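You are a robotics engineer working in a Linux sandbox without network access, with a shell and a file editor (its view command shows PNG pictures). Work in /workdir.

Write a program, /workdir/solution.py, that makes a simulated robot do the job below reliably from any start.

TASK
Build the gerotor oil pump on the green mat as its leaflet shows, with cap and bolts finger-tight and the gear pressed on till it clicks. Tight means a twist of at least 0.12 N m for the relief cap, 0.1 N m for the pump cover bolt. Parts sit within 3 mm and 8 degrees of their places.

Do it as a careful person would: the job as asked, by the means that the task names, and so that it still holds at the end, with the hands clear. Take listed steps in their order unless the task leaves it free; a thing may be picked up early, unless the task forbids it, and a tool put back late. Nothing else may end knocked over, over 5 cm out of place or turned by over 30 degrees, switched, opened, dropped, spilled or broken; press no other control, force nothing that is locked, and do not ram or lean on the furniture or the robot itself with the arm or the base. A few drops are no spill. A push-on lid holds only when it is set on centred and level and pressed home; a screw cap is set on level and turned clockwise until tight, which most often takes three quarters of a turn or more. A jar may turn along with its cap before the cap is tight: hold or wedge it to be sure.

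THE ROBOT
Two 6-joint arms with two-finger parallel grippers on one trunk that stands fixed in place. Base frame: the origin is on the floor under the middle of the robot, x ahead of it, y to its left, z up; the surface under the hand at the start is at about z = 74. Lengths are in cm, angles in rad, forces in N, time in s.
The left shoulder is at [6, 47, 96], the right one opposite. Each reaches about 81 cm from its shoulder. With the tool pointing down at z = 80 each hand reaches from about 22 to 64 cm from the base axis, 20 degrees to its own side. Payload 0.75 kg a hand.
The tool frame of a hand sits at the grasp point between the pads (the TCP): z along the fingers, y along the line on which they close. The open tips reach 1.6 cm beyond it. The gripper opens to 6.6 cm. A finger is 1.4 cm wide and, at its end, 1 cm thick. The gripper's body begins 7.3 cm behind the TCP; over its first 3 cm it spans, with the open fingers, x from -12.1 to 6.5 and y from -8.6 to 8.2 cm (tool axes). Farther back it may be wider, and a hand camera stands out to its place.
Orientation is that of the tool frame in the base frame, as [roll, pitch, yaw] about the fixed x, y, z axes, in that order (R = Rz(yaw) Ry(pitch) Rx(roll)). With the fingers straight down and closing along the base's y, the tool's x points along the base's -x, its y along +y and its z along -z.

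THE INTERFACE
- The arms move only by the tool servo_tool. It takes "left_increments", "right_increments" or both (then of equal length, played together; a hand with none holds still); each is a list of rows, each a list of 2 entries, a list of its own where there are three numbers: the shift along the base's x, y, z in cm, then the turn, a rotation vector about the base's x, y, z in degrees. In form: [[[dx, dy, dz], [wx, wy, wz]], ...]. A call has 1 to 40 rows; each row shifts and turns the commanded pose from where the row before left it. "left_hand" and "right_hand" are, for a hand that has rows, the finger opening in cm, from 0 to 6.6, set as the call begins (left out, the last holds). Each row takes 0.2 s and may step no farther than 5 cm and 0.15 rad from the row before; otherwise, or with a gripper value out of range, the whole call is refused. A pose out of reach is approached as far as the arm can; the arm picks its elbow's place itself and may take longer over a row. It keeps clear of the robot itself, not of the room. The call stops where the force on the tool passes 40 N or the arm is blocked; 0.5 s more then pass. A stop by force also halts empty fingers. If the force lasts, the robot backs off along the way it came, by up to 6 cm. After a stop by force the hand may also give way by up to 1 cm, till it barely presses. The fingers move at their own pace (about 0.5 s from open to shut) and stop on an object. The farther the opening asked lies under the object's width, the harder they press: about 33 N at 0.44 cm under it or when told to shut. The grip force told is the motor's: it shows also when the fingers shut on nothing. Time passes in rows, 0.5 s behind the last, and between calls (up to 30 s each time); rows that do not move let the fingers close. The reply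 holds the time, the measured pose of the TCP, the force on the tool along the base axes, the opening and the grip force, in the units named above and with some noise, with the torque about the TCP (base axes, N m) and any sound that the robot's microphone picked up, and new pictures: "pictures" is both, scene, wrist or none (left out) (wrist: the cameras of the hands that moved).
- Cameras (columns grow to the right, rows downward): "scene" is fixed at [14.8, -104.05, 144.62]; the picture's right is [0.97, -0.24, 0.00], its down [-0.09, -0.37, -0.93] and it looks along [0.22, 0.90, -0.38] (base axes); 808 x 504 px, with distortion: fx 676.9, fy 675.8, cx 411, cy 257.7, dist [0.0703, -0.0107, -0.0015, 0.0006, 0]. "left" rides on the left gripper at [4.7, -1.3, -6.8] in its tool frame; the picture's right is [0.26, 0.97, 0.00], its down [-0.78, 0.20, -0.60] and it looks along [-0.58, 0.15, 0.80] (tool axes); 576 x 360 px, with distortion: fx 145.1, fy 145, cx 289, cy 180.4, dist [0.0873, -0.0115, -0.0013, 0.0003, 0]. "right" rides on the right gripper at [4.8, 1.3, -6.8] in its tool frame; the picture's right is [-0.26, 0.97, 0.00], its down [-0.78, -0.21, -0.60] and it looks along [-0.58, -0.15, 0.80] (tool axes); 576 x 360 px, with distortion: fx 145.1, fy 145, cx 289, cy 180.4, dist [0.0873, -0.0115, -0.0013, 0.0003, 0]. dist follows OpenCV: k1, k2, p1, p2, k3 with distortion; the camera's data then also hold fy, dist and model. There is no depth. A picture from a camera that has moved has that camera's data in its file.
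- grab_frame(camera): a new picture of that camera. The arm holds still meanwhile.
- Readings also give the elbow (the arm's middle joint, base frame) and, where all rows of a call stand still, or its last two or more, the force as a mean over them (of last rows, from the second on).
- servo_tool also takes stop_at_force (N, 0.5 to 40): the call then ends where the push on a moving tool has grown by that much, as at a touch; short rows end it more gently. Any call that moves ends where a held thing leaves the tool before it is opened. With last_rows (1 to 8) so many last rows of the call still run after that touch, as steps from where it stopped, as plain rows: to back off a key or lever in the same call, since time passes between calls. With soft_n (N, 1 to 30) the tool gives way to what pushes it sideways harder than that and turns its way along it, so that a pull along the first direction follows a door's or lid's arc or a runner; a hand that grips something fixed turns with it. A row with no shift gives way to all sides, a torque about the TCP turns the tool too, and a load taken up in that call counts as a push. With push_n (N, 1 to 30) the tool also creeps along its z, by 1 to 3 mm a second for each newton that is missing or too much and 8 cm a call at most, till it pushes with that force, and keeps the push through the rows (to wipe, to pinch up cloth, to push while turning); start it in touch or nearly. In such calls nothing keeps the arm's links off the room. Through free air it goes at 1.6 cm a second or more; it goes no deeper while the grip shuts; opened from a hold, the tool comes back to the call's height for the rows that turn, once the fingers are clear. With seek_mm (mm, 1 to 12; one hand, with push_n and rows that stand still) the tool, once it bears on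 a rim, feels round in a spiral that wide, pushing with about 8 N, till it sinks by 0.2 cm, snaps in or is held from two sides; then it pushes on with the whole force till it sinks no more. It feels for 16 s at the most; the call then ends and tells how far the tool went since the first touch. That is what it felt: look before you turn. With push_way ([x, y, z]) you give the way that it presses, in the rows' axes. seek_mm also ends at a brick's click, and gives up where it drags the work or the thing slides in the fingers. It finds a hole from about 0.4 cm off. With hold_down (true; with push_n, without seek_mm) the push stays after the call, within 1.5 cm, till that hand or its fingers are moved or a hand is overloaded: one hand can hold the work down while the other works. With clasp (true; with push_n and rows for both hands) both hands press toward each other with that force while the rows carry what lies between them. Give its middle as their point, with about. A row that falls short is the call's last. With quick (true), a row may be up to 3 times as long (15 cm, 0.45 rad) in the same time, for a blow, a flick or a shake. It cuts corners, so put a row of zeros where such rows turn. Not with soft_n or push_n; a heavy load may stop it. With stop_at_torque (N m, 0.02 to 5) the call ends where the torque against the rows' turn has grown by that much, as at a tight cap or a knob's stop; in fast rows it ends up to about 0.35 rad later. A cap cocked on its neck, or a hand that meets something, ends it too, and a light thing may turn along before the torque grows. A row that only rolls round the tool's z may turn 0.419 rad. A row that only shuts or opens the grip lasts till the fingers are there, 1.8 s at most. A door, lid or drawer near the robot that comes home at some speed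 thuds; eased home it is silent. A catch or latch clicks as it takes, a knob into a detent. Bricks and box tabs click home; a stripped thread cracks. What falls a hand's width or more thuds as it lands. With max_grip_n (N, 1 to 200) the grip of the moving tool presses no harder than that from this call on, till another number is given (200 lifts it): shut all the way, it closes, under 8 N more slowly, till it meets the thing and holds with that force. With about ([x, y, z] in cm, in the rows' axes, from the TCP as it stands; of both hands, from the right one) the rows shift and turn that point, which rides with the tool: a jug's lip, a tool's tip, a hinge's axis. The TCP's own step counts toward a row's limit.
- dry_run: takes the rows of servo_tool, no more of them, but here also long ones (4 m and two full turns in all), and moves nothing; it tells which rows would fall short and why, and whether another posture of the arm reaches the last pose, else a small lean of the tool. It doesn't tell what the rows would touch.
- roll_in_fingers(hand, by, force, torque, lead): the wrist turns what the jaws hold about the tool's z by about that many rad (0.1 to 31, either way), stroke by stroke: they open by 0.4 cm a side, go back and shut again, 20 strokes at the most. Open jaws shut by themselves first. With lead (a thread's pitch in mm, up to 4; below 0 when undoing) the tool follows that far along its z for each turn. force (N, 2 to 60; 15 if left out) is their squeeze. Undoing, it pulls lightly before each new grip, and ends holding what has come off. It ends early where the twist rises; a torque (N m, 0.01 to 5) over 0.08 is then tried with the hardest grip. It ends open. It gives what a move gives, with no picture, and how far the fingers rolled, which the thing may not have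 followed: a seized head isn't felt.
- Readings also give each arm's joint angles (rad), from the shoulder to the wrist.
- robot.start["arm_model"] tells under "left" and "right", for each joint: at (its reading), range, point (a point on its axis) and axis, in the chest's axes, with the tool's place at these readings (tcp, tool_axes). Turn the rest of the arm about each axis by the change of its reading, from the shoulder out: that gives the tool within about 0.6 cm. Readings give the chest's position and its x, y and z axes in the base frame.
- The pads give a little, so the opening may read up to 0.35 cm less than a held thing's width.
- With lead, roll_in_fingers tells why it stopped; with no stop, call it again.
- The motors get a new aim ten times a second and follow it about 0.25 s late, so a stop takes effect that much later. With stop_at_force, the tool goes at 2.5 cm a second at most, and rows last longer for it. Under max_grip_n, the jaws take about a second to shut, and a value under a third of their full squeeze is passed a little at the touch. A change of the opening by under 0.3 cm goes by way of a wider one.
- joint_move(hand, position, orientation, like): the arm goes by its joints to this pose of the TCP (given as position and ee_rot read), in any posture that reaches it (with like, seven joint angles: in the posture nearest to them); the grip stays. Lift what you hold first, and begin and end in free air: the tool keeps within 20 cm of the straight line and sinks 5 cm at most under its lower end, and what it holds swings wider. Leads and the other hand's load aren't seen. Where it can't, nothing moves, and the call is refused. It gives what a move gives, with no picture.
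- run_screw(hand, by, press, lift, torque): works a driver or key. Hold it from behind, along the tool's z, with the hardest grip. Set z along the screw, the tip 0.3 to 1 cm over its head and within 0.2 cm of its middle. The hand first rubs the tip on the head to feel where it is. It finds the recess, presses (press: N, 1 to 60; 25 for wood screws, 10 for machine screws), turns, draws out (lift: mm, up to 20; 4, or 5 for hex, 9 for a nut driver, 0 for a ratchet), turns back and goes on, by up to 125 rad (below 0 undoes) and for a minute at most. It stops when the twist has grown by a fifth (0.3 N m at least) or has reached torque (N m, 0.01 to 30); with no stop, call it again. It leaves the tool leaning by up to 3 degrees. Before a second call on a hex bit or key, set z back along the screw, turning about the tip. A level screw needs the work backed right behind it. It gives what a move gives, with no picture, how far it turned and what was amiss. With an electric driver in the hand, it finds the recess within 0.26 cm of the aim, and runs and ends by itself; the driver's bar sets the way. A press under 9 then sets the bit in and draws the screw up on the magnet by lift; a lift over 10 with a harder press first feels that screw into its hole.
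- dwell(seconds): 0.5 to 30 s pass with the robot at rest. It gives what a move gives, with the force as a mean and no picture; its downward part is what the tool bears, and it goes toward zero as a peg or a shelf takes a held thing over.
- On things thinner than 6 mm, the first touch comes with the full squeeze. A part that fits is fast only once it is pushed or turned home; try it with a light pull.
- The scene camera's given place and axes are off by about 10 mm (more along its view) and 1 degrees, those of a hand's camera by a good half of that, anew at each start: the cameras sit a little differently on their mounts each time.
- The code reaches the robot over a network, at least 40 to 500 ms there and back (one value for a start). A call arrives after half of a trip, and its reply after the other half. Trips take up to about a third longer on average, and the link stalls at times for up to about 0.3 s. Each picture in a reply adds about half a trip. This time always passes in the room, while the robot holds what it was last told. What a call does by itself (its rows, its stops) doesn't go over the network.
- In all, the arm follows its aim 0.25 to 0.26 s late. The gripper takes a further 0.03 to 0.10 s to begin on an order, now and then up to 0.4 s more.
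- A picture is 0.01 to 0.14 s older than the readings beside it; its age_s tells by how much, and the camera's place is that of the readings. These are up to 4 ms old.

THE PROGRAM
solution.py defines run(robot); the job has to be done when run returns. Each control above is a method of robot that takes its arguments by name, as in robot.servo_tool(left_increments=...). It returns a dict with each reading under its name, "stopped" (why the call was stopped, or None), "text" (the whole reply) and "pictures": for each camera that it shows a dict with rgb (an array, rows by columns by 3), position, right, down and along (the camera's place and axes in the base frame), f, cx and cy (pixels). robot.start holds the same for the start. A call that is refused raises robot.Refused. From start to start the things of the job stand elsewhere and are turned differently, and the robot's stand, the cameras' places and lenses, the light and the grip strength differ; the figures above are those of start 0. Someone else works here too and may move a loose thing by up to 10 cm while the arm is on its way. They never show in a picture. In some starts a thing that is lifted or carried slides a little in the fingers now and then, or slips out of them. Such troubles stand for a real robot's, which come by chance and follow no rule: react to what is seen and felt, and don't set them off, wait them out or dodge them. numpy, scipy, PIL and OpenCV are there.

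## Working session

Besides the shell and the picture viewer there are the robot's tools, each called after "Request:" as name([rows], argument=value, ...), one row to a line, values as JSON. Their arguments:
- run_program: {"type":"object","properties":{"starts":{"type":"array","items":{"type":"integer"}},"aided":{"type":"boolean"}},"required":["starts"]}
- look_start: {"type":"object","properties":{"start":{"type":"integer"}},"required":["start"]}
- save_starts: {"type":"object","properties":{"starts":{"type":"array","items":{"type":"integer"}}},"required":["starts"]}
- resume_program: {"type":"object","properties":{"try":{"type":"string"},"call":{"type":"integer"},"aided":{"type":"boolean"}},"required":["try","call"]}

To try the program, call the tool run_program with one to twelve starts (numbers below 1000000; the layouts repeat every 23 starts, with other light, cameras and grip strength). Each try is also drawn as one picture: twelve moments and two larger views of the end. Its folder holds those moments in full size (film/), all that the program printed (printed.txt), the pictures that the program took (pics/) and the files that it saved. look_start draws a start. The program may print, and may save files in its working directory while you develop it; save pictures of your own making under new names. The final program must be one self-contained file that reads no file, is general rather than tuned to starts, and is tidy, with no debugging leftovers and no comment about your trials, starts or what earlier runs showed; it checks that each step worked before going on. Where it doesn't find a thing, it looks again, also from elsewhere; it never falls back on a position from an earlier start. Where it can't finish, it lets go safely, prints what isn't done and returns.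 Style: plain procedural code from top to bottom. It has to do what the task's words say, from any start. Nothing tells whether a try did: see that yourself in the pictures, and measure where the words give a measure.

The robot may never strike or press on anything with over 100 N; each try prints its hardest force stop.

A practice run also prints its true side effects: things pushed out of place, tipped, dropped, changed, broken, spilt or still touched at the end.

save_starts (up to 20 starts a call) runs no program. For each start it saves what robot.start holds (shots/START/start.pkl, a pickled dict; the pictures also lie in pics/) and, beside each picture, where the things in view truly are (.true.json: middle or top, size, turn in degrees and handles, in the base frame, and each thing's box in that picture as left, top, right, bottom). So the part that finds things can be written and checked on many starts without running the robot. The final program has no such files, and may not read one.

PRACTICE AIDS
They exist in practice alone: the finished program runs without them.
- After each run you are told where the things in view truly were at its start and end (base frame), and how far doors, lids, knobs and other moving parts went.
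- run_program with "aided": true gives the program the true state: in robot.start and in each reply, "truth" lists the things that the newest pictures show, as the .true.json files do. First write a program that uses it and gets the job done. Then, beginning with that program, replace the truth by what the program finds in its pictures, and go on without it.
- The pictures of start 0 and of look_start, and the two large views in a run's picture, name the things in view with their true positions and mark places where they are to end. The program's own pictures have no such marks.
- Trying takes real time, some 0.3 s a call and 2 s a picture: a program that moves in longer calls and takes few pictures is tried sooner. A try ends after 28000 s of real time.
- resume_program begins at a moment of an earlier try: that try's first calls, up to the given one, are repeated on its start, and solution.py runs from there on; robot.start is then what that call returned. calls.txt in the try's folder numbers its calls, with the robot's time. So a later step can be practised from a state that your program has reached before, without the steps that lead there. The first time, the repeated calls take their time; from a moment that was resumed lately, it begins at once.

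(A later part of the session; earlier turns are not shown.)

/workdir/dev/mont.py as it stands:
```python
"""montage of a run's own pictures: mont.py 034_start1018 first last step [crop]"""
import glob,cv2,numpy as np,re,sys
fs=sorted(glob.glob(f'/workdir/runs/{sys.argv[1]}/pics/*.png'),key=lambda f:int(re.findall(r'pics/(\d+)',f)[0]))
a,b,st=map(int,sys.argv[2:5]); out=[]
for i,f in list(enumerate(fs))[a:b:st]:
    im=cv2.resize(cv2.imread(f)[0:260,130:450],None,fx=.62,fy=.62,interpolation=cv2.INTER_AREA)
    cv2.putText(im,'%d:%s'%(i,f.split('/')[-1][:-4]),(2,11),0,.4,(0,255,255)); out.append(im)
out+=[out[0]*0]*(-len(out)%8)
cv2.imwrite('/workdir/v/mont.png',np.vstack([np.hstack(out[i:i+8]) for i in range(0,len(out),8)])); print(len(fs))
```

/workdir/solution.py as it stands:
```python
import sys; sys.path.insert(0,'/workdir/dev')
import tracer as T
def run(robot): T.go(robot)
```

Request:
run_program(starts=[1023,1024,1025,1026,1027,1028,1029,1030,1031,1032,1034,1056], aided=true)

```text
start 1023: the program ran to its end; ended at 1687 s after 932 calls; force stops 0; side effects: none; picture: runs/035_start1023/film.png
truly, at the start (base frame, cm): pump body middle [59.9, -9.9, 76.0], turned 95.0 degrees; outer rotor middle [46.8, -3.9, 74.7], turned 20.0 degrees; inner rotor with shaft middle [37.5, 5.1, 78.2], turned -65.0 degrees; pump cover middle [62.5, 5.6, 75.0], turned -72.0 degrees; brass relief plunger middle [34.8, -25.7, 74.8], turned -115.0 degrees; red relief spring middle [37.5, -14.4, 76.1], turned -90.0 degrees; pump cover bolt middle [37.5, -2.9, 75.8], turned -90.0 degrees; pump cover bolt middle [37.5, -8.4, 75.8], turned -90.0 degrees; relief cap middle [45.4, -18.4, 74.9], turned 153.0 degrees; drive gear middle [50.3, -24.7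, 74.9], turned -101.0 degrees; fuel injector middle [42.8, -37.2, 78.3], turned -90.0 degrees; fuel injector middle [42.8, -42.2, 78.3], turned -90.0 degrees; injector grommet middle [36.0, -36.7, 74.7], turned -90.0 degrees; injector grommet middle [36.0, -41.7, 74.7], turned -90.0 degrees; fuel injector middle [42.8, -47.2, 78.3], turned -90.0 degrees; injector grommet middle [36.0, -46.7, 74.7], turned -90.0 degrees
truly, at the end (base frame, cm): pump body middle [51.0, -25.0, 76.0], turned 111.0 degrees; outer rotor middle [51.8, -24.4, 76.1], turned -8.0 degrees; inner rotor with shaft middle [51.9, -24.6, 77.6], turned -132.0 degrees; pump cover middle [51.9, -24.6, 77.8], turned -69.0 degrees; pump cover bolt middle [53.6, -29.2, 77.3], turned 157.0 degrees; pump cover bolt middle [50.2, -20.0, 77.3], turned -85.0 degrees; relief cap middle [46.5, -26.7, 78.2], turned 28.0 degrees; drive gear middle [51.9, -24.6, 79.8], turned -92.0 degrees; injector grommet middle [36.0, -36.7, 74.7], turned -90.0 degrees; fuel injector middle [42.8, -37.2, 78.3], turned -90.0 degrees; injector grommet middle [36.0, -41.7, 74.7], turned -90.0 degrees; fuel injector middle [42.8, -42.2, 78.3], turned -90.0 degrees; injector grommet middle [36.0, -46.7, 74.7], turned -90.0 degrees; fuel injector middle [42.8, -47.2, 78.3], turned -90.0 degrees; injector grommet middle [36.0, -51.7, 74.7], turned -90.0 degrees; fuel injector middle [42.8, -52.2, 78.3], turned -90.0 degrees

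start 1024: the program ran to its end; ended at 974 s after 533 calls; force stops 0; side effects: none; picture: runs/035_start1024/film.png
truly, at the start (base frame, cm): pump body middle [46.5, -16.1, 76.0], turned -79.0 degrees; outer rotor middle [41.7, -1.8, 74.7], turned -163.0 degrees; inner rotor with shaft middle [32.5, 0.1, 78.2], turned -65.0 degrees; pump cover middle [55.4, -0.1, 75.0], turned -22.0 degrees; brass relief plunger middle [63.7, -11.7, 74.8], turned -17.0 degrees; red relief spring middle [32.5, -19.5, 76.1], turned -90.0 degrees; pump cover bolt middle [32.5, -8.0, 75.8], turned -90.0 degrees; pump cover bolt middle [32.5, -13.5, 75.8], turned -90.0 degrees; relief cap middle [47.2, -26.4, 74.9], turned 2.0 degrees; drive gear middle [61.9, -20.1, 74.9], turned -52.0 degrees; fuel injector middle [37.8, -42.2, 78.3], turned -90.0 degrees; injector grommet middle [31.0, -41.8, 74.7], turned -90.0 degrees; fuel injector middle [37.8, -47.2, 78.3], turned -90.0 degrees; injector grommet middle [31.0, -46.8, 74.7], turned -90.0 degrees; fuel injector middle [37.8, -52.2, 78.3], turned -90.0 degrees; injector grommet middle [31.0, -51.8, 74.7], turned -90.0 degrees
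truly, at the end (base frame, cm): pump body middle [46.5, -16.1, 76.0], turned -79.0 degrees; outer rotor middle [43.6, -23.4, 76.8], turned 151.0 degrees; inner rotor with shaft middle [32.5, 0.1, 78.2], turned -65.0 degrees; pump cover middle [55.4, -0.1, 75.0], turned -22.0 degrees; brass relief plunger middle [63.7, -11.7, 74.8], turned -17.0 degrees; red relief spring middle [32.5, -19.5, 76.1], turned -90.0 degrees; pump cover bolt middle [32.5, -8.0, 75.8], turned -90.0 degrees; pump cover bolt middle [32.5, -13.5, 75.8], turned -90.0 degrees; relief cap middle [47.2, -26.4, 74.9], turned 2.0 degrees; drive gear middle [61.9, -20.1, 74.9], turned -52.0 degrees; fuel injector middle [37.8, -42.2, 78.3], turned -90.0 degrees; injector grommet middle [31.0, -41.8, 74.7], turned -90.0 degrees; fuel injector middle [37.8, -47.2, 78.3], turned -90.0 degrees; injector grommet middle [31.0, -46.8, 74.7], turned -90.0 degrees; fuel injector middle [37.8, -52.2, 78.3], turned -90.0 degrees; injector grommet middle [31.0, -51.8, 74.7], turned -90.0 degrees

start 1025: the program ran to its end; ended at 1463 s after 964 calls; force stops 0; side effects: none; picture: runs/035_start1025/film.png
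truly, at the start (base frame, cm): pump body middle [49.1, -16.5, 76.0], turned -86.0 degrees; outer rotor middle [60.7, -14.5, 74.7], turned -162.0 degrees; inner rotor with shaft middle [32.5, 5.1, 78.2], turned -65.0 degrees; pump cover middle [50.8, 1.2, 75.0], turned 117.0 degrees; brass relief plunger middle [39.9, -20.6, 74.8], turned -105.0 degrees; red relief spring middle [32.5, -14.5, 76.1], turned -90.0 degrees; pump cover bolt middle [32.5, -3.0, 75.8], turned -90.0 degrees; pump cover bolt middle [32.5, -8.5, 75.8], turned -90.0 degrees; relief cap middle [41.1, -5.3, 74.9], turned -83.0 degrees; drive gear middle [38.7, -29.1, 74.9], turned -169.0 degrees; fuel injector middle [37.8, -37.2, 78.3], turned -90.0 degrees; fuel injector middle [37.8, -42.2, 78.3], turned -90.0 degrees; injector grommet middle [31.0, -36.8, 74.7], turned -90.0 degrees; fuel injector middle [37.8, -47.2, 78.3], turned -90.0 degrees; injector grommet middle [31.0, -41.8, 74.7], turned -90.0 degrees; injector grommet middle [31.0, -46.8, 74.7], turned -90.0 degrees
truly, at the end (base frame, cm): pump body middle [48.5, -16.8, 76.0], turned -85.0 degrees; outer rotor middle [47.5, -17.1, 76.1], turned -159.0 degrees; inner rotor with shaft middle [47.5, -16.9, 77.6], turned -88.0 degrees; pump cover middle [47.5, -16.8, 77.8], turned 95.0 degrees; pump cover bolt middle [47.1, -12.0, 77.3], turned -107.0 degrees; pump cover bolt middle [48.0, -21.8, 77.3], turned 145.0 degrees; relief cap middle [53.3, -16.3, 78.2], turned -126.0 degrees; drive gear middle [47.5, -16.9, 79.8], turned -178.0 degrees; fuel injector middle [37.8, -37.2, 78.3], turned -90.0 degrees; fuel injector middle [37.8, -42.2, 78.3], turned -90.0 degrees; injector grommet middle [31.0, -36.8, 74.7], turned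 -90.0 degrees; injector grommet middle [31.0, -41.8, 74.7], turned -90.0 degrees; fuel injector middle [37.8, -47.2, 78.3], turned -90.0 degrees; injector grommet middle [31.0, -46.8, 74.7], turned -90.0 degrees; fuel injector middle [37.8, -52.2, 78.3], turned -90.0 degrees; injector grommet middle [31.0, -51.8, 74.7], turned -90.0 degrees

start 1026: the program ran to its end; ended at 3378 s after 2334 calls; force stops 0; side effects: none; picture: runs/035_start1026/film.png
truly, at the start (base frame, cm): pump body middle [51.2, 8.3, 76.0], turned -63.0 degrees; outer rotor middle [36.7, 17.4, 74.7], turned 114.0 degrees; inner rotor with shaft middle [30.0, 8.9, 78.2], turned -20.0 degrees; pump cover middle [45.0, 24.0, 75.0], turned -40.0 degrees; brass relief plunger middle [61.4, 15.4, 74.8], turned 137.0 degrees; red relief spring middle [43.8, -4.9, 76.1], turned -45.0 degrees; pump cover bolt middle [35.7, 3.2, 75.8], turned -45.0 degrees; pump cover bolt middle [39.6, -0.7, 75.8], turned -45.0 degrees; relief cap middle [58.9, -8.1, 74.9], turned 150.0 degrees; drive gear middle [59.6, 24.0, 74.9], turned 178.0 degrees; oil pump leaflet middle [73.0, 30.2, 95.3], turned -44.0 degrees; fuel injector middle [63.6, -17.3, 78.3], turned -45.0 degrees; injector grommet middle [58.5, -21.7, 74.7], turned -45.0 degrees; injector grommet middle [62.0, -25.3, 74.7], turned -45.0 degrees; fuel injector middle [67.2, -20.9, 78.3], turned -45.0 degrees
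truly, at the end (base frame, cm): pump body middle [47.1, 10.5, 76.0], turned 44.0 degrees; outer rotor middle [47.9, 10.1, 76.1], turned 115.0 degrees; inner rotor with shaft middle [47.7, 9.8, 77.6], turned -46.0 degrees; pump cover middle [44.1, 24.9, 75.0], turned 44.0 degrees; brass relief plunger middle [67.1, 17.2, 74.8], turned 128.0 degrees; red relief spring middle [43.8, -4.9, 76.1], turned -45.0 degrees; pump cover bolt middle [35.7, 3.2, 75.8], turned -45.0 degrees; pump cover bolt middle [39.6, -0.7, 75.8], turned -45.0 degrees; relief cap middle [58.9, -8.1, 74.9], turned 150.0 degrees; drive gear middle [34.5, 17.7, 74.9], turned 165.0 degrees

start 1027: the program ran to its end; ended at 546 s after 450 calls; force stops 0; side effects: op plunger is still touched; picture: runs/035_start1027/film.png
truly, at the start (base frame, cm): pump body middle [57.2, 7.9, 76.0], turned -38.0 degrees; outer rotor middle [42.1, 11.8, 74.7], turned 27.0 degrees; inner rotor with shaft middle [30.0, 8.9, 78.2], turned -20.0 degrees; pump cover middle [45.9, 25.3, 75.0], turned -154.0 degrees; brass relief plunger middle [54.6, -2.4, 74.8], turned 103.0 degrees; red relief spring middle [43.8, -4.9, 76.1], turned -45.0 degrees; pump cover bolt middle [35.7, 3.2, 75.8], turned -45.0 degrees; pump cover bolt middle [39.6, -0.7, 75.8], turned -45.0 degrees; relief cap middle [59.6, 22.0, 74.9], turned 2.0 degrees; drive gear middle [48.6, 0.5, 74.9], turned -53.0 degrees; fuel injector middle [63.6, -17.3, 78.3], turned -45.0 degrees; injector grommet middle [58.5, -21.7, 74.7], turned -45.0 degrees; injector grommet middle [62.0, -25.3, 74.7], turned -45.0 degrees; fuel injector middle [67.2, -20.9, 78.3], turned -45.0 degrees; oil pump leaflet middle [72.4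, 30.2, 95.3], turned -46.0 degrees; injector grommet middle [65.6, -28.8, 74.7], turned -45.0 degrees
truly, at the end (base frame, cm): pump body middle [41.4, 12.8, 76.0], turned 45.0 degrees; outer rotor middle [42.3, 12.3, 76.1], turned 56.0 degrees; inner rotor with shaft middle [42.1, 12.1, 77.6], turned -31.0 degrees; pump cover middle [45.9, 25.3, 75.0], turned -154.0 degrees; brass relief plunger middle [19.4, -38.0, 96.4], turned 91.0 degrees; red relief spring middle [43.8, -4.9, 76.1], turned -45.0 degrees; pump cover bolt middle [35.7, 3.2, 75.8], turned -45.0 degrees; pump cover bolt middle [39.6, -0.7, 75.8], turned -45.0 degrees; relief cap middle [59.6, 22.0, 74.9], turned 2.0 degrees; drive gear middle [48.6, 0.5, 74.9], turned -53.0 degrees

start 1028: the program ran to its end; ended at 2054 s after 1155 calls; force stops 0; side effects: none; picture: runs/035_start1028/film.png
truly, at the start (base frame, cm): pump body middle [46.2, -5.4, 76.0], turned -174.0 degrees; outer rotor middle [43.5, 9.7, 74.7], turned -19.0 degrees; inner rotor with shaft middle [32.5, 15.1, 78.2], turned -65.0 degrees; pump cover middle [62.2, 3.5, 75.0], turned -94.0 degrees; brass relief plunger middle [27.2, -21.5, 74.8], turned 50.0 degrees; red relief spring middle [32.5, -4.5, 76.1], turned -90.0 degrees; pump cover bolt middle [32.5, 7.0, 75.8], turned -90.0 degrees; pump cover bolt middle [32.5, 1.5, 75.8], turned -90.0 degrees; relief cap middle [37.3, -17.7, 74.9], turned 59.0 degrees; drive gear middle [55.3, -18.4, 74.9], turned -149.0 degrees; fuel injector middle [37.8, -27.2, 78.3], turned -90.0 degrees; fuel injector middle [37.8, -32.2, 78.3], turned -90.0 degrees; injector grommet middle [31.0, -26.8, 74.7], turned -90.0 degrees; injector grommet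 middle [31.0, -31.8, 74.7], turned -90.0 degrees; fuel injector middle [37.8, -37.2, 78.3], turned -90.0 degrees; injector grommet middle [31.0, -36.8, 74.7], turned -90.0 degrees
truly, at the end (base frame, cm): pump body middle [42.4, -12.3, 76.0], turned 103.0 degrees; inner rotor with shaft middle [43.4, -12.1, 77.6], turned -146.0 degrees; pump cover middle [43.4, -12.1, 77.8], turned 103.0 degrees; pump cover bolt middle [44.5, -16.9, 77.3], turned 116.0 degrees; pump cover bolt middle [42.3, -7.3, 77.3], turned -93.0 degrees; relief cap middle [37.8, -13.4, 78.2], turned -157.0 degrees; drive gear middle [43.4, -12.1, 79.8], turned -148.0 degrees; fuel injector middle [37.8, -32.2, 78.3], turned -90.0 degrees; fuel injector middle [37.8, -37.2, 78.3], turned -90.0 degrees; fuel injector middle [37.8, -27.2, 78.3], turned -90.0 degrees; fuel injector middle [37.8, -42.2, 78.3], turned -90.0 degrees; injector grommet middle [31.0, -31.8, 74.7], turned -90.0 degrees; injector grommet middle [31.0, -36.8, 74.7], turned -90.0 degrees; injector grommet middle [31.0, -26.8, 74.7], turned -90.0 degrees; injector grommet middle [31.0, -41.8, 74.7], turned -90.0 degrees; rail spacer middle [31.0, -47.3, 76.0], turned -90.0 degrees

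start 1029: the program ran to its end; ended at 1780 s after 1083 calls; force stops 0; side effects: none; picture: runs/035_start1029/film.png
truly, at the start (base frame, cm): pump body middle [65.6, -15.5, 76.0], turned 127.0 degrees; outer rotor middle [45.4, 7.6, 74.7], turned -49.0 degrees; inner rotor with shaft middle [37.5, 5.1, 78.2], turned -65.0 degrees; pump cover middle [58.3, -1.0, 75.0], turned -1.0 degrees; brass relief plunger middle [53.0, -8.9, 74.8], turned 136.0 degrees; red relief spring middle [37.5, -14.5, 76.1], turned -90.0 degrees; pump cover bolt middle [37.5, -3.0, 75.8], turned -90.0 degrees; pump cover bolt middle [37.5, -8.5, 75.8], turned -90.0 degrees; relief cap middle [42.6, -19.4, 74.9], turned -27.0 degrees; drive gear middle [47.7, -4.6, 74.9], turned -8.0 degrees; fuel injector middle [42.8, -37.2, 78.3], turned -90.0 degrees; injector grommet middle [36.0, -36.8, 74.7], turned -90.0 degrees; fuel injector middle [42.8, -42.2, 78.3], turned -90.0 degrees; injector grommet middle [36.0, -41.8, 74.7], turned -90.0 degrees; injector grommet middle [36.0, -46.8, 74.7], turned -90.0 degrees
truly, at the end (base frame, cm): pump body middle [51.2, -25.6, 76.0], turned 116.0 degrees; outer rotor middle [51.9, -24.8, 76.1], turned 171.0 degrees; inner rotor with shaft middle [52.1, -25.1, 77.6], turned -84.0 degrees; pump cover middle [52.0, -25.1, 77.8], turned -64.0 degrees; pump cover bolt middle [54.2, -29.5, 77.3], turned 152.0 degrees; pump cover bolt middle [49.9, -20.7, 77.3], turned -107.0 degrees; relief cap middle [46.9, -27.7, 78.2], turned 114.0 degrees; drive gear middle [52.1, -25.1, 79.8], turned -19.0 degrees; fuel injector middle [42.8, -37.2, 78.3], turned -90.0 degrees; injector grommet middle [36.0, -36.8, 74.7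], turned -90.0 degrees; injector grommet middle [36.0, -41.8, 74.7], turned -90.0 degrees; fuel injector middle [42.8, -42.2, 78.3], turned -90.0 degrees; injector grommet middle [36.0, -46.8, 74.7], turned -90.0 degrees; fuel injector middle [42.8, -47.2, 78.3], turned -90.0 degrees; injector grommet middle [36.0, -51.8, 74.7], turned -90.0 degrees; fuel injector middle [42.8, -52.2, 78.3], turned -90.0 degrees

start 1030: the program ran to its end; ended at 1715 s after 1030 calls; force stops 0; side effects: none; picture: runs/035_start1030/film.png
truly, at the start (base frame, cm): pump body middle [43.8, -1.2, 76.0], turned 174.0 degrees; outer rotor middle [43.2, 26.4, 74.7], turned -128.0 degrees; inner rotor with shaft middle [32.5, 20.1, 78.2], turned -65.0 degrees; pump cover middle [63.2, 13.5, 75.0], turned -100.0 degrees; brass relief plunger middle [39.2, 8.9, 74.8], turned 71.0 degrees; red relief spring middle [32.5, 0.5, 76.1], turned -90.0 degrees; pump cover bolt middle [32.5, 12.0, 75.8], turned -90.0 degrees; pump cover bolt middle [32.5, 6.5, 75.8], turned -90.0 degrees; relief cap middle [35.3, -14.5, 74.9], turned -122.0 degrees; drive gear middle [51.7, 18.1, 74.9], turned -92.0 degrees; fuel injector middle [37.8, -22.2, 78.3], turned -90.0 degrees; injector grommet middle [31.0, -21.8, 74.7], turned -90.0 degrees; fuel injector middle [37.8, -27.2, 78.3], turned -90.0 degrees; injector grommet middle [31.0, -26.8, 74.7], turned -90.0 degrees; fuel injector middle [37.8, -32.2, 78.3], turned -90.0 degrees; injector grommet middle [31.0, -31.8, 74.7], turned -90.0 degrees
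truly, at the end (base frame, cm): pump body middle [41.1, 14.2, 76.0], turned 29.0 degrees; inner rotor with shaft middle [41.6, 13.3, 77.6], turned -32.0 degrees; pump cover middle [41.6, 13.3, 77.8], turned -151.0 degrees; pump cover bolt middle [37.2, 10.9, 77.3], turned -162.0 degrees; pump cover bolt middle [45.9, 15.6, 77.3], turned -57.0 degrees; relief cap middle [38.8, 18.4, 78.2], turned 58.0 degrees; drive gear middle [41.6, 13.3, 79.8], turned -110.0 degrees; fuel injector middle [37.8, -32.2, 78.3], turned -90.0 degrees; fuel injector middle [37.8, -37.2, 78.3], turned -90.0 degrees; fuel injector middle [37.8, -27.2, 78.3], turned -90.0 degrees; rail spacer middle [31.0, -42.3, 76.0], turned -90.0 degrees; injector grommet middle [31.0, -31.8, 74.7], turned -90.0 degrees; injector grommet middle [31.0, -36.8, 74.7], turned -90.0 degrees; injector grommet middle [31.0, -26.8, 74.7], turned -90.0 degrees; brass pressure sensor middle [38.5, -42.6, 77.8], turned -90.0 degrees; fuel injector middle [37.8, -22.2, 78.3], turned -90.0 degrees

start 1031: the program ran to its end; ended at 1582 s after 1046 calls; force stops 0; side effects: none; picture: runs/035_start1031/film.png
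truly, at the start (base frame, cm): pump body middle [47.1, -8.4, 76.0], turned 122.0 degrees; outer rotor middle [42.0, 15.1, 74.7], turned -110.0 degrees; inner rotor with shaft middle [32.5, 15.1, 78.2], turned -65.0 degrees; pump cover middle [62.7, 11.1, 75.0], turned -70.0 degrees; brass relief plunger middle [34.7, -12.1, 74.8], turned -12.0 degrees; red relief spring middle [32.5, -4.5, 76.1], turned -90.0 degrees; pump cover bolt middle [32.5, 7.0, 75.8], turned -90.0 degrees; pump cover bolt middle [32.5, 1.5, 75.8], turned -90.0 degrees; relief cap middle [38.1, 4.4, 74.9], turned 82.0 degrees; drive gear middle [59.8, -2.0, 74.9], turned -176.0 degrees; fuel injector middle [37.8, -27.2, 78.3], turned -90.0 degrees; fuel injector middle [37.8, -32.2, 78.3], turned -90.0 degrees; injector grommet middle [31.0, -26.8, 74.7], turned -90.0 degrees; fuel injector middle [37.8, -37.2, 78.3], turned -90.0 degrees; injector grommet middle [31.0, -31.8, 74.7], turned -90.0 degrees; fuel injector middle [37.8, -42.2, 78.3], turned -90.0 degrees
truly, at the end (base frame, cm): pump body middle [42.7, 12.6, 76.0], turned -144.0 degrees; inner rotor with shaft middle [42.0, 13.4, 77.6], turned -10.0 degrees; pump cover middle [42.1, 13.5, 77.8], turned -144.0 degrees; pump cover bolt middle [46.1, 16.3, 77.3], turned -67.0 degrees; pump cover bolt middle [38.1, 10.6, 77.3], turned -161.0 degrees; relief cap middle [45.5, 8.8, 78.2], turned 33.0 degrees; drive gear middle [42.0, 13.4, 79.8], turned -74.0 degrees; fuel injector middle [37.8, -32.2, 78.3], turned -90.0 degrees; fuel injector middle [37.8, -37.2, 78.3], turned -90.0 degrees; fuel injector middle [37.8, -27.2, 78.3], turned -90.0 degrees; fuel injector middle [37.8, -42.2, 78.3], turned -90.0 degrees; injector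 grommet middle [31.0, -31.8, 74.7], turned -90.0 degrees; injector grommet middle [31.0, -36.8, 74.7], turned -90.0 degrees; injector grommet middle [31.0, -26.8, 74.7], turned -90.0 degrees; injector grommet middle [31.0, -41.8, 74.7], turned -90.0 degrees; rail spacer middle [31.0, -47.3, 76.0], turned -90.0 degrees

start 1032: the program ran to its end; ended at 1925 s after 954 calls; force stops 0; side effects: none; picture: runs/035_start1032/film.png
truly, at the start (base frame, cm): pump body middle [54.3, -13.9, 76.0], turned 102.0 degrees; outer rotor middle [41.8, 10.9, 74.7], turned 22.0 degrees; inner rotor with shaft middle [32.5, 15.1, 78.2], turned -65.0 degrees; pump cover middle [63.2, 12.7, 75.0], turned 91.0 degrees; brass relief plunger middle [51.5, 5.3, 74.8], turned -56.0 degrees; red relief spring middle [32.5, -4.5, 76.1], turned -90.0 degrees; pump cover bolt middle [32.5, 7.0, 75.8], turned -90.0 degrees; pump cover bolt middle [32.5, 1.5, 75.8], turned -90.0 degrees; relief cap middle [51.1, 11.8, 74.9], turned 122.0 degrees; drive gear middle [26.8, 4.2, 74.9], turned -109.0 degrees; fuel injector middle [37.8, -27.2, 78.3], turned -90.0 degrees; fuel injector middle [37.8, -32.2, 78.3], turned -90.0 degrees; injector grommet middle [31.0, -26.8, 74.7], turned -90.0 degrees; injector grommet middle [31.0, -31.8, 74.7], turned -90.0 degrees; fuel injector middle [37.8, -37.2, 78.3], turned -90.0 degrees; injector grommet middle [31.0, -36.8, 74.7], turned -90.0 degrees
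truly, at the end (base frame, cm): pump body middle [42.4, 11.9, 76.0], turned -155.0 degrees; inner rotor with shaft middle [41.9, 12.8, 77.6], turned -89.0 degrees; pump cover middle [41.9, 12.8, 77.8], turned 25.0 degrees; pump cover bolt middle [46.4, 14.9, 77.3], turned -74.0 degrees; pump cover bolt middle [37.5, 10.8, 77.3], turned -178.0 degrees; relief cap middle [44.4, 7.6, 78.2], turned 84.0 degrees; drive gear middle [41.9, 12.8, 79.8], turned -134.0 degrees; fuel injector middle [37.8, -32.2, 78.3], turned -90.0 degrees; fuel injector middle [37.8, -37.2, 78.3], turned -90.0 degrees; fuel injector middle [37.8, -27.2, 78.3], turned -90.0 degrees; fuel injector middle [37.8, -42.2, 78.3], turned -90.0 degrees; injector grommet middle [31.0, -31.8, 74.7], turned -90.0 degrees; injector grommet middle [31.0, -36.8, 74.7], turned -90.0 degrees; injector grommet middle [31.0, -26.8, 74.7], turned -90.0 degrees; injector grommet middle [31.0, -41.8, 74.7], turned -90.0 degrees; rail spacer middle [31.0, -47.3, 76.0], turned -90.0 degrees

start 1034: the program ran to its end; ended at 1696 s after 1082 calls; force stops 0; side effects: none; picture: runs/035_start1034/film.png
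truly, at the start (base frame, cm): pump body middle [50.8, 2.2, 76.0], turned -96.0 degrees; outer rotor middle [46.1, 13.7, 74.7], turned 83.0 degrees; inner rotor with shaft middle [37.5, 15.1, 78.2], turned -65.0 degrees; pump cover middle [67.7, 12.3, 75.0], turned 48.0 degrees; brass relief plunger middle [46.8, -7.2, 74.8], turned 19.0 degrees; red relief spring middle [37.5, -4.5, 76.1], turned -90.0 degrees; pump cover bolt middle [37.5, 7.0, 75.8], turned -90.0 degrees; pump cover bolt middle [37.5, 1.5, 75.8], turned -90.0 degrees; relief cap middle [51.1, -13.6, 74.9], turned 34.0 degrees; drive gear middle [44.6, -15.5, 74.9], turned 63.0 degrees; fuel injector middle [42.8, -27.2, 78.3], turned -90.0 degrees; injector grommet middle [36.0, -26.8, 74.7], turned -90.0 degrees; fuel injector middle [42.8, -32.2, 78.3], turned -90.0 degrees; injector grommet middle [36.0, -31.8, 74.7], turned -90.0 degrees; fuel injector middle [42.8, -37.2, 78.3], turned -90.0 degrees; injector grommet middle [36.0, -36.8, 74.7], turned -90.0 degrees
truly, at the end (base frame, cm): pump body middle [39.2, -12.7, 76.0], turned -33.0 degrees; outer rotor middle [38.9, -13.7, 76.1], turned 100.0 degrees; inner rotor with shaft middle [38.7, -13.5, 77.6], turned -136.0 degrees; pump cover middle [38.6, -13.5, 77.8], turned -33.0 degrees; pump cover bolt middle [34.6, -10.8, 77.3], turned -124.0 degrees; pump cover bolt middle [42.8, -16.2, 77.3], turned 162.0 degrees; relief cap middle [41.9, -8.7, 78.2], turned 70.0 degrees; drive gear middle [38.7, -13.5, 79.8], turned 66.0 degrees; fuel injector middle [42.8, -32.2, 78.3], turned -90.0 degrees; injector grommet middle [36.0, -31.8, 74.7], turned -90.0 degrees; fuel injector middle [42.8, -37.2, 78.3], turned -90.0 degrees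; injector grommet middle [36.0, -36.8, 74.7], turned -90.0 degrees; fuel injector middle [42.8, -27.2, 78.3], turned -90.0 degrees; injector grommet middle [36.0, -26.8, 74.7], turned -90.0 degrees; injector grommet middle [36.0, -41.8, 74.7], turned -90.0 degrees; fuel injector middle [42.8, -42.2, 78.3], turned -90.0 degrees

start 1056: the program ran to its end; ended at 2188 s after 1248 calls; force stops 0; side effects: none; picture: runs/035_start1056/film.png
truly, at the start (base frame, cm): pump body middle [55.2, -1.0, 76.0], turned 168.0 degrees; outer rotor middle [45.0, 16.5, 74.7], turned 179.0 degrees; inner rotor with shaft middle [37.5, 15.1, 78.2], turned -65.0 degrees; pump cover middle [63.5, 18.3, 75.0], turned 139.0 degrees; brass relief plunger middle [50.1, 13.2, 74.8], turned -7.0 degrees; red relief spring middle [37.5, -4.5, 76.1], turned -90.0 degrees; pump cover bolt middle [37.5, 7.0, 75.8], turned -90.0 degrees; pump cover bolt middle [37.5, 1.5, 75.8], turned -90.0 degrees; relief cap middle [45.5, -18.6, 74.9], turned -61.0 degrees; drive gear middle [64.5, -18.4, 74.9], turned -72.0 degrees; fuel injector middle [42.8, -27.2, 78.3], turned -90.0 degrees; injector grommet middle [36.0, -26.8, 74.7], turned -90.0 degrees; fuel injector middle [42.8, -32.2, 78.3], turned -90.0 degrees; injector grommet middle [36.0, -31.8, 74.7], turned -90.0 degrees; injector grommet middle [36.0, -36.8, 74.7], turned -90.0 degrees
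truly, at the end (base frame, cm): pump body middle [46.0, 14.5, 76.0], turned 30.0 degrees; inner rotor with shaft middle [46.4, 13.6, 77.6], turned -45.0 degrees; pump cover middle [46.5, 13.6, 77.8], turned -150.0 degrees; pump cover bolt middle [42.2, 11.1, 77.3], turned -165.0 degrees; pump cover bolt middle [50.7, 16.0, 77.3], turned -57.0 degrees; relief cap middle [43.6, 18.6, 78.2], turned -176.0 degrees; drive gear middle [46.4, 13.6, 79.8], turned 29.0 degrees; injector grommet middle [36.0, -36.8, 74.7], turned -90.0 degrees; injector grommet middle [36.0, -31.8, 74.7], turned -90.0 degrees; fuel injector middle [42.8, -32.2, 78.3], turned -90.0 degrees; fuel injector middle [42.8, -37.2, 78.3], turned -90.0 degrees; injector grommet middle [36.0, -41.8, 74.7], turned -90.0 degrees; injector grommet middle [36.0, -26.8, 74.7], turned -90.0 degrees; fuel injector middle [42.8, -27.2, 78.3], turned -90.0 degrees; fuel injector middle [42.8, -42.2, 78.3], turned -90.0 degrees; rail spacer middle [36.0, -47.3, 76.0], turned -90.0 degrees
```

```bash
cd /workdir; cp /tmp/solution_034.py solution.py; for s in 1023 1024 1025 1026 1027 1028 1029 1030 1031 1032 1034 1056; do echo "== $s"; grep -E "^Trouble|built|Not done|Traceback" runs/035_start$s/out.txt | sed 's/ @.*//' | uniq -c | cut -c1-130; done; cat dev/o.sh
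```

```text
== 1023
      1 The pump is built.
== 1024
      1 Trouble: the outer rotor slipped out of the fingers
      1 Trouble: the outer rotor was not seen to sit well in the fingers
      1 Trouble: the outer rotor slipped out of the fingers
      6 Trouble: the outer rotor was not found
      1 Not done: fitting the outer rotor, fitting the inner rotor, fitting the plunger, fitting the spring, fitting the cap, fitt
== 1025
      1 The pump is built.
== 1026
      1 Trouble: the plunger is not where it was
      8 Trouble: the plunger could not be brought within reach
      1 Not done: fitting the plunger, fitting the spring, fitting the cap, fitting the cover, fitting the bolt 1, fitting the bol
== 1027
     18 Trouble: the plunger met something as it was set down
      1 Not done: fitting the plunger, fitting the spring, fitting the cap, fitting the cover, fitting the bolt 1, fitting the bol
== 1028
      1 Trouble: the cap did not go in
      1 The pump is built.
== 1029
      1 Trouble: the outer rotor is not where it was
      1 Trouble: the outer rotor slipped out of the fingers
      1 The pump is built.
== 1030
      1 Trouble: the body slipped out of the fingers
      1 The pump is built.
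== 1031
      1 Trouble: the body is not where it was
      1 The pump is built.
== 1032
      1 Trouble: the body is not where it was
      1 The pump is built.
== 1034
      1 The pump is built.
== 1056
      1 Trouble: the body slipped out of the fingers
      1 Trouble: the cap is not where it was
      1 Trouble: the gear slipped out of the fingers
      1 The pump is built.
#!/bin/bash
# usage: o.sh RUN_START from-pattern keep-regex
awk "/$2/{f=1} f" /workdir/runs/${1%%_*}_start${1##*_}/out.txt | grep -v "TEXT.*stops so far" | grep -E "$3" | sed 's/ | est-true/ |/; s/foot //; s/truth //; s/  */ /g; s/\[ /[/g; s/ \]/]/g' | cut -c1-${W:-170}
```

```bash
cd /workdir; W=190 dev/o.sh 035_1027 "# fit plunger" "." | head -48; echo ......; W=170 dev/o.sh 035_1026 "# fit plunger" "^#|Trouble|truth|spot" | head -50
```

```text
# fit plunger @199
# inspect plunger @199
 pic 42 call 203 left gear:0.46/52/2 rack:0.61/22/6
 spot plunger 0.74[54.3 -2.6 74.6]t90 0.69[54.7 -3. 74.]t0
 plunger [54.6, -2.4, 74.8] yaw 103.0 tilt 0 [74.0, 75.6] | [0.16 -0.49 -0.] yaw -103.1 lean 0.0 
# pick right plunger [-0.2 -0.2 2.6]t21 @203
 pic 43 call 210 right gear:0.64/309/4 body:0.68/157/0 plunger:0.72/47/0 cover:0.80/39/1 outer rotor:0.64/30/4
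 pic 44 call 212 right gear:0.60/328/2 body:0.69/51/0 plunger:0.69/50/0
 lowered 0.11 miss [0.08 0.05] p 0.6
 pic 45 call 222 right gear:0.62/352/1 plunger:0.68/52/0 body:0.65/19/0
 pic 46 call 224 right gear:0.64/343/0 body:0.66/56/0 plunger:0.64/29/2 cover:0.80/28/0
 pic 47 call 227 right 
 in hand plunger [0.64 -0.03 2.66] axis [-0.36 0.01 -0.93] w 1.03
 plunger [54.5, -2.6, 78.2] yaw 103.0 tilt 0 [77.4, 79.0] | [0.27 -0.41 0.04] yaw -102.5 lean 0.5 
 in hand plunger [0.64 -0.03 2.66] axis [-0.36 0.01 -0.93] w 1.03
 plunger [54.5, -2.6, 78.2] yaw 103.0 tilt 0 [77.4, 79.0] | [0.27 -0.41 0.04] yaw -102.5 lean 0.5 
# put right plunger [23.2 8.9 74.]t0 @227
 TEXT 231 right hand out of reach, approached as far as the arm can: row 3 (row 3: the arm would meet the robot's body; short by 0.5 cm and 0.0 rad)
 pic 48 call 232 right 
 in hand plunger [0.65 -0.03 2.65] axis [-0.36 0.01 -0.93] w 1.03
 plunger [22.6, 9.1, 77.2] yaw 117.0 tilt 1 [76.3, 78.0] | [0.56 -0.21 0.04] yaw -101.5 lean 0.2 
 lowered 1.58 miss [0.04 0.13] p 4.8
 lowered 1.55 miss [0.01 0.14] p 9.4
Trouble: the plunger met something as it was set down @238
 at put < shift < fetch < fit
# back_off @238
# set_down right plunger @242
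# put right plunger [23.2 8.9 74.]t0 @242
 TEXT 245 right hand out of reach, approached as far as the arm can: row 5 (row 5: the arm would meet the robot's body; short by 0.7 cm and 0.0 rad)
 pic 49 call 246 right 
 in hand plunger [0.65 -0.03 2.64] axis [-0.36 0.01 -0.93] w 1.03
 plunger [22.8, 8.6, 76.4] yaw 116.0 tilt 1 [75.6, 77.2] | [0.3 -0.37 0.05] yaw -101.4 lean 1.7 
 lowered 1.69 miss [0.23 0.72] p 6.6
 lowered 1.65 miss [0.23 0.74] p 9.1
Trouble: the plunger met something as it was set down @250
 at put < set_down < back_off
# back_off @250
# set_down right plunger @254
# put right plunger [23.2 8.9 74.]t0 @254
 TEXT 257 right hand out of reach, approached as far as the arm can: row 5 (row 5: the arm would meet the robot's body; short by 0.5 cm and 0.017 rad)
 pic 50 call 258 right 
 in hand plunger [0.66 -0.02 2.63] axis [-0.37 0.01 -0.93] w 1.03
 plunger [22.9, 9.0, 76.3] yaw 117.0 tilt 1 [75.5, 77.1] | [0.28 -0.37 0.1] yaw -101.3 lean 0.6 
 lowered 1.75 miss [0.14 0.25] p 4.5
 lowered 1.70 miss [0.16 0.28] p 9.1
Trouble: the plunger met something as it was set down @262
 at put < set_down < back_off
# back_off @262
......
# fit plunger @161
# inspect plunger @161
 spot plunger 0.66[61.2 15.6 74.]t0 0.65[60.6 15.4 74.6]t90
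 plunger [61.4, 15.4, 74.8] yaw 137.0 tilt 0 [74.0, 75.6] | [-0.36 0.16 -0.] yaw -134.4 lean 0.0 
# pick left plunger [-0.1 0.1 2.6]t14 @166
Trouble: the plunger is not where it was @173
# back_off @173
# regain plunger @177
 plunger [67.1, 17.2, 74.8] yaw 128.0 tilt 0 [74.0, 75.6] | [-6.1 -1.62 0.] yaw -124.2 lean 0.0 
 body [47.1, 10.5, 76.0] yaw 44.0 tilt 0 [74.0, 78.1] | [-0.53 0.23 0.02] yaw 0.3 lean 0.1 
# inspect plunger @181
 spot plunger 0.73[68. 17.4 74.6]t90 0.66[66.8 17.4 74.]t0
 spot plunger 0.65[67. 17.4 74.]t0 0.65[66.7 17.2 74.6]t90
 plunger [67.1, 17.2, 74.8] yaw 128.0 tilt 0 [74.0, 75.6] | [-0.09 0.26 -0.22] yaw -99.5 lean 90.0 
# fit plunger @190
# inspect plunger @190
 spot plunger 0.65[67.8 17.7 74.6]t90 0.63[66.7 17.3 74.]t0
 plunger [67.1, 17.2, 74.8] yaw 128.0 tilt 0 [74.0, 75.6] | [-0.17 0.21 -0.22] yaw 71.5 lean 90.0 
# inspect gear @195
 spot gear 0.73[59.4 24.4 74.]t0
 gear [59.6, 24.0, 74.9] yaw 178.0 tilt 0 [74.0, 75.8] | [-0.37 0.21 -0.] yaw 179.8 lean 0.0 
# pick left gear [-0.2 -0.2 2.8]t21 @200
 gear [59.8, 23.7, 78.7] yaw 177.0 tilt 1 [77.8, 79.7] | [-0.4 0.23 0.01] yaw -179.7 lean 1.0 
 gear [59.8, 23.7, 78.7] yaw 177.0 tilt 1 [77.8, 79.7] | [-0.4 0.23 0.01] yaw -179.7 lean 1.0 
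# put left gear [33.9 18. 74.]t0 @218
 gear [34.1, 18.0, 76.8] yaw 165.0 tilt 1 [75.9, 77.8] | [-0.47 0.15 0.15] yaw 179.5 lean 0.1 
 gear [34.5, 17.7, 74.9] yaw 165.0 tilt 0 [74.0, 75.8] | [-0.57 0.36 0.] yaw 179.5 lean 0.0 
# inspect plunger @234
 spot plunger 0.71[66.8 17.3 74.]t0 0.68[66.6 17.1 74.6]t90
 plunger [67.1, 17.2, 74.8] yaw 128.0 tilt 0 [74.0, 75.6] | [-0.25 0.16 -0.22] yaw -98.4 lean 90.0 
# inspect cover @239
 spot cover 0.89[44.5 24.3 74.]t0
 cover [45.0, 24.0, 75.0] yaw -40.0 tilt 0 [74.0, 76.0] | [-0.57 0.31 0.01] yaw 179.8 lean 0.0 
# pick left cover [-0.2 0. 2.5]t0 @244
 cover [45.0, 24.2, 78.5] yaw -42.0 tilt 0 [77.5, 79.6] | [-0.46 0.35 0.06] yaw 179.4 lean 0.4 
 cover [45.0, 24.2, 78.5] yaw -42.0 tilt 0 [77.5, 79.6] | [-0.46 0.35 0.06] yaw 179.4 lean 0.4 
# put left cover [43.6 25. 74.]t0 @261
 cover [44.4, 24.5, 77.0] yaw 15.0 tilt 0 [76.0, 78.1] | [-0.56 0.25 -0.04] yaw 179.9 lean 0.6 
 cover [44.1, 24.8, 75.0] yaw 16.0 tilt 0 [74.0, 76.0] | [-0.56 0.32 0.01] yaw 179.7 lean 0.0 
# inspect plunger @276
 spot plunger 0.67[66.5 17.2 74.6]t90 0.64[66.7 17.4 74.]t0
 plunger [67.1, 17.2, 74.8] yaw 128.0 tilt 0 [74.0, 75.6] | [-0.33 0.16 -0.22] yaw -103.6 lean 90.0 
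# inspect cover @279
 spot cover 0.87[43.7 25.1 74.]t0
 cover [44.1, 24.8, 75.0] yaw 16.0 tilt 0 [74.0, 76.0] | [-0.52 0.33 0.] yaw -0.4 lean 0.0 
# pick left cover [0.1 -0.1 2.5]t0 @282
 cover [44.3, 24.6, 78.8] yaw 16.0 tilt 1 [77.7, 79.8] | [-0.49 0.28 -0.01] yaw -0.1 lean 1.0 
 cover [44.3, 24.6, 78.8] yaw 16.0 tilt 1 [77.7, 79.8] | [-0.49 0.28 -0.01] yaw -0.1 lean 1.0 
# put left cover [43.6 25. 74.]t0 @304
 cover [44.1, 25.0, 76.9] yaw 15.0 tilt 1 [75.8, 77.9] | [-0.54 0.27 -0.06] yaw -0.4 lean 0.4 
```

```bash
cd /workdir; W=150 dev/o.sh 035_1024 "# fit outer" "^#|Trouble|truth|spot|lost" | head -64 | cut -c1-150; python3 dev/mont.py 035_start1024 14 70 2
```

```text
# fit outer rotor @36
# inspect outer rotor @36
 spot outer rotor 0.79[42.1 -1.8 74.]t0
 outer rotor [41.7, -1.8, 74.7] yaw -163.0 tilt 0 [74.0, 75.4] | [0.23 0.18 -0.] yaw -144.0 lean 0.0 
# pick right outer rotor [0.2 0. 2.6]t0 @40
Trouble: the outer rotor slipped out of the fingers @58
 lost at [41.9 -1.99 75.42] body [45.75 -16.15] t 103.5
# back_off @58
# regain outer rotor @62
 outer rotor [41.7, -1.9, 74.7] yaw -163.0 tilt 0 [74.0, 75.4] | [0.26 0.14 0.] yaw -144.4 lean 0.0 
 body [46.5, -16.1, 76.0] yaw -79.0 tilt 0 [74.0, 78.1] | [0.28 0.17 0.02] yaw -0.5 lean 0.1 
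# inspect outer rotor @66
 spot outer rotor 0.78[42. -1.8 74.]t0
 spot outer rotor 0.78[42. -1.7 74.]t0
 outer rotor [41.7, -1.9, 74.7] yaw -163.0 tilt 0 [74.0, 75.4] | [0.22 0.11 -0.] yaw -144.4 lean 0.0 
# fit outer rotor @74
# inspect outer rotor @74
 spot outer rotor 0.77[41.9 -1.8 74.]t0
 outer rotor [41.7, -1.9, 74.7] yaw -163.0 tilt 0 [74.0, 75.4] | [0.2 0.16 0.] yaw -144.3 lean 0.0 
# pick right outer rotor [0.2 -0.1 2.6]t0 @78
 outer rotor [41.8, -2.0, 78.5] yaw -163.0 tilt 1 [77.8, 79.2] | [0.26 0.16 0.02] yaw -144.2 lean 0.1 
 outer rotor [41.8, -2.0, 78.5] yaw -163.0 tilt 1 [77.8, 79.2] | [0.26 0.16 0.02] yaw -144.2 lean 0.1 
# insert outer rotor @110
 outer rotor [45.4, -16.6, 79.2] yaw -156.0 tilt 1 [78.5, 79.9] | [0.22 0.17 0.16] yaw -143.6 lean 0.5 
# set_down right outer rotor @130
# put right outer rotor [38.2 -29.4 74.]t0 @130
 outer rotor [37.9, -29.8, 76.4] yaw -156.0 tilt 1 [75.7, 77.1] | [0.2 0.15 0.15] yaw -144.1 lean 0.2 
 outer rotor [37.9, -29.6, 74.7] yaw -156.0 tilt 0 [74.0, 75.4] | [0.16 0.1 0.01] yaw -143.6 lean 0.0 
Trouble: the outer rotor was not seen to sit well in the fingers @144
# back_off @144
# regain outer rotor @148
 outer rotor [37.9, -29.6, 74.7] yaw -156.0 tilt 0 [74.0, 75.4] | [0.17 0.1 0.01] yaw -143.6 lean 0.0 
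 body [46.5, -16.1, 76.0] yaw -79.0 tilt 0 [74.0, 78.1] | [0.2 0.15 0.02] yaw -0.5 lean 0.2 
# fit outer rotor @152
# inspect outer rotor @152
 spot outer rotor 0.86[38.1 -29.5 74.]t0
 outer rotor [37.9, -29.6, 74.7] yaw -156.0 tilt 0 [74.0, 75.4] | [0.16 0.1 -0.] yaw -143.8 lean 0.0 
# pick right outer rotor [0.2 -0.1 2.6]t0 @156
 outer rotor [38.2, -29.6, 78.5] yaw -155.0 tilt 1 [77.7, 79.2] | [0.13 0.11 0.01] yaw -144.4 lean 0.6 
 outer rotor [38.2, -29.6, 78.5] yaw -155.0 tilt 1 [77.7, 79.2] | [0.13 0.11 0.01] yaw -144.4 lean 0.6 
# insert outer rotor @172
Trouble: the outer rotor slipped out of the fingers @176
 lost at [44.23 -18.91 78.16] body [45.69 -16.16] t 241.2
# back_off @176
# regain outer rotor @180
# check_home outer rotor 0.20 @184
 outer rotor [43.6, -23.4, 76.8] yaw 151.0 tilt 90 [72.9, 80.7] | [1.95 6.74 -0.37] yaw 105.7 lean 0.3 
 body [46.5, -16.1, 76.0] yaw -79.0 tilt 0 [74.0, 78.1] | [0.18 0.12 0.02] yaw -0.5 lean 0.1 
 outer rotor [43.6, -23.4, 76.8] yaw 151.0 tilt 90 [72.9, 80.7] | [0.71 4.55 -2.1] yaw -91.0 lean 0.0 
 body [46.5, -16.1, 76.0] yaw -79.0 tilt 0 [74.0, 78.1] | [0.18 0.12 0.02] yaw -0.5 lean 0.1 
# inspect outer rotor @199
 spot outer rotor
 spot outer rotor
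 spot outer rotor
 spot outer rotor
 spot outer rotor
 spot outer rotor 0.59[43.4 -23.1 75.9]t44
 spot outer rotor
 spot outer rotor
 spot outer rotor
 spot outer rotor
 spot outer rotor
Trouble: the outer rotor was not found @245
# back_off @245
118
```

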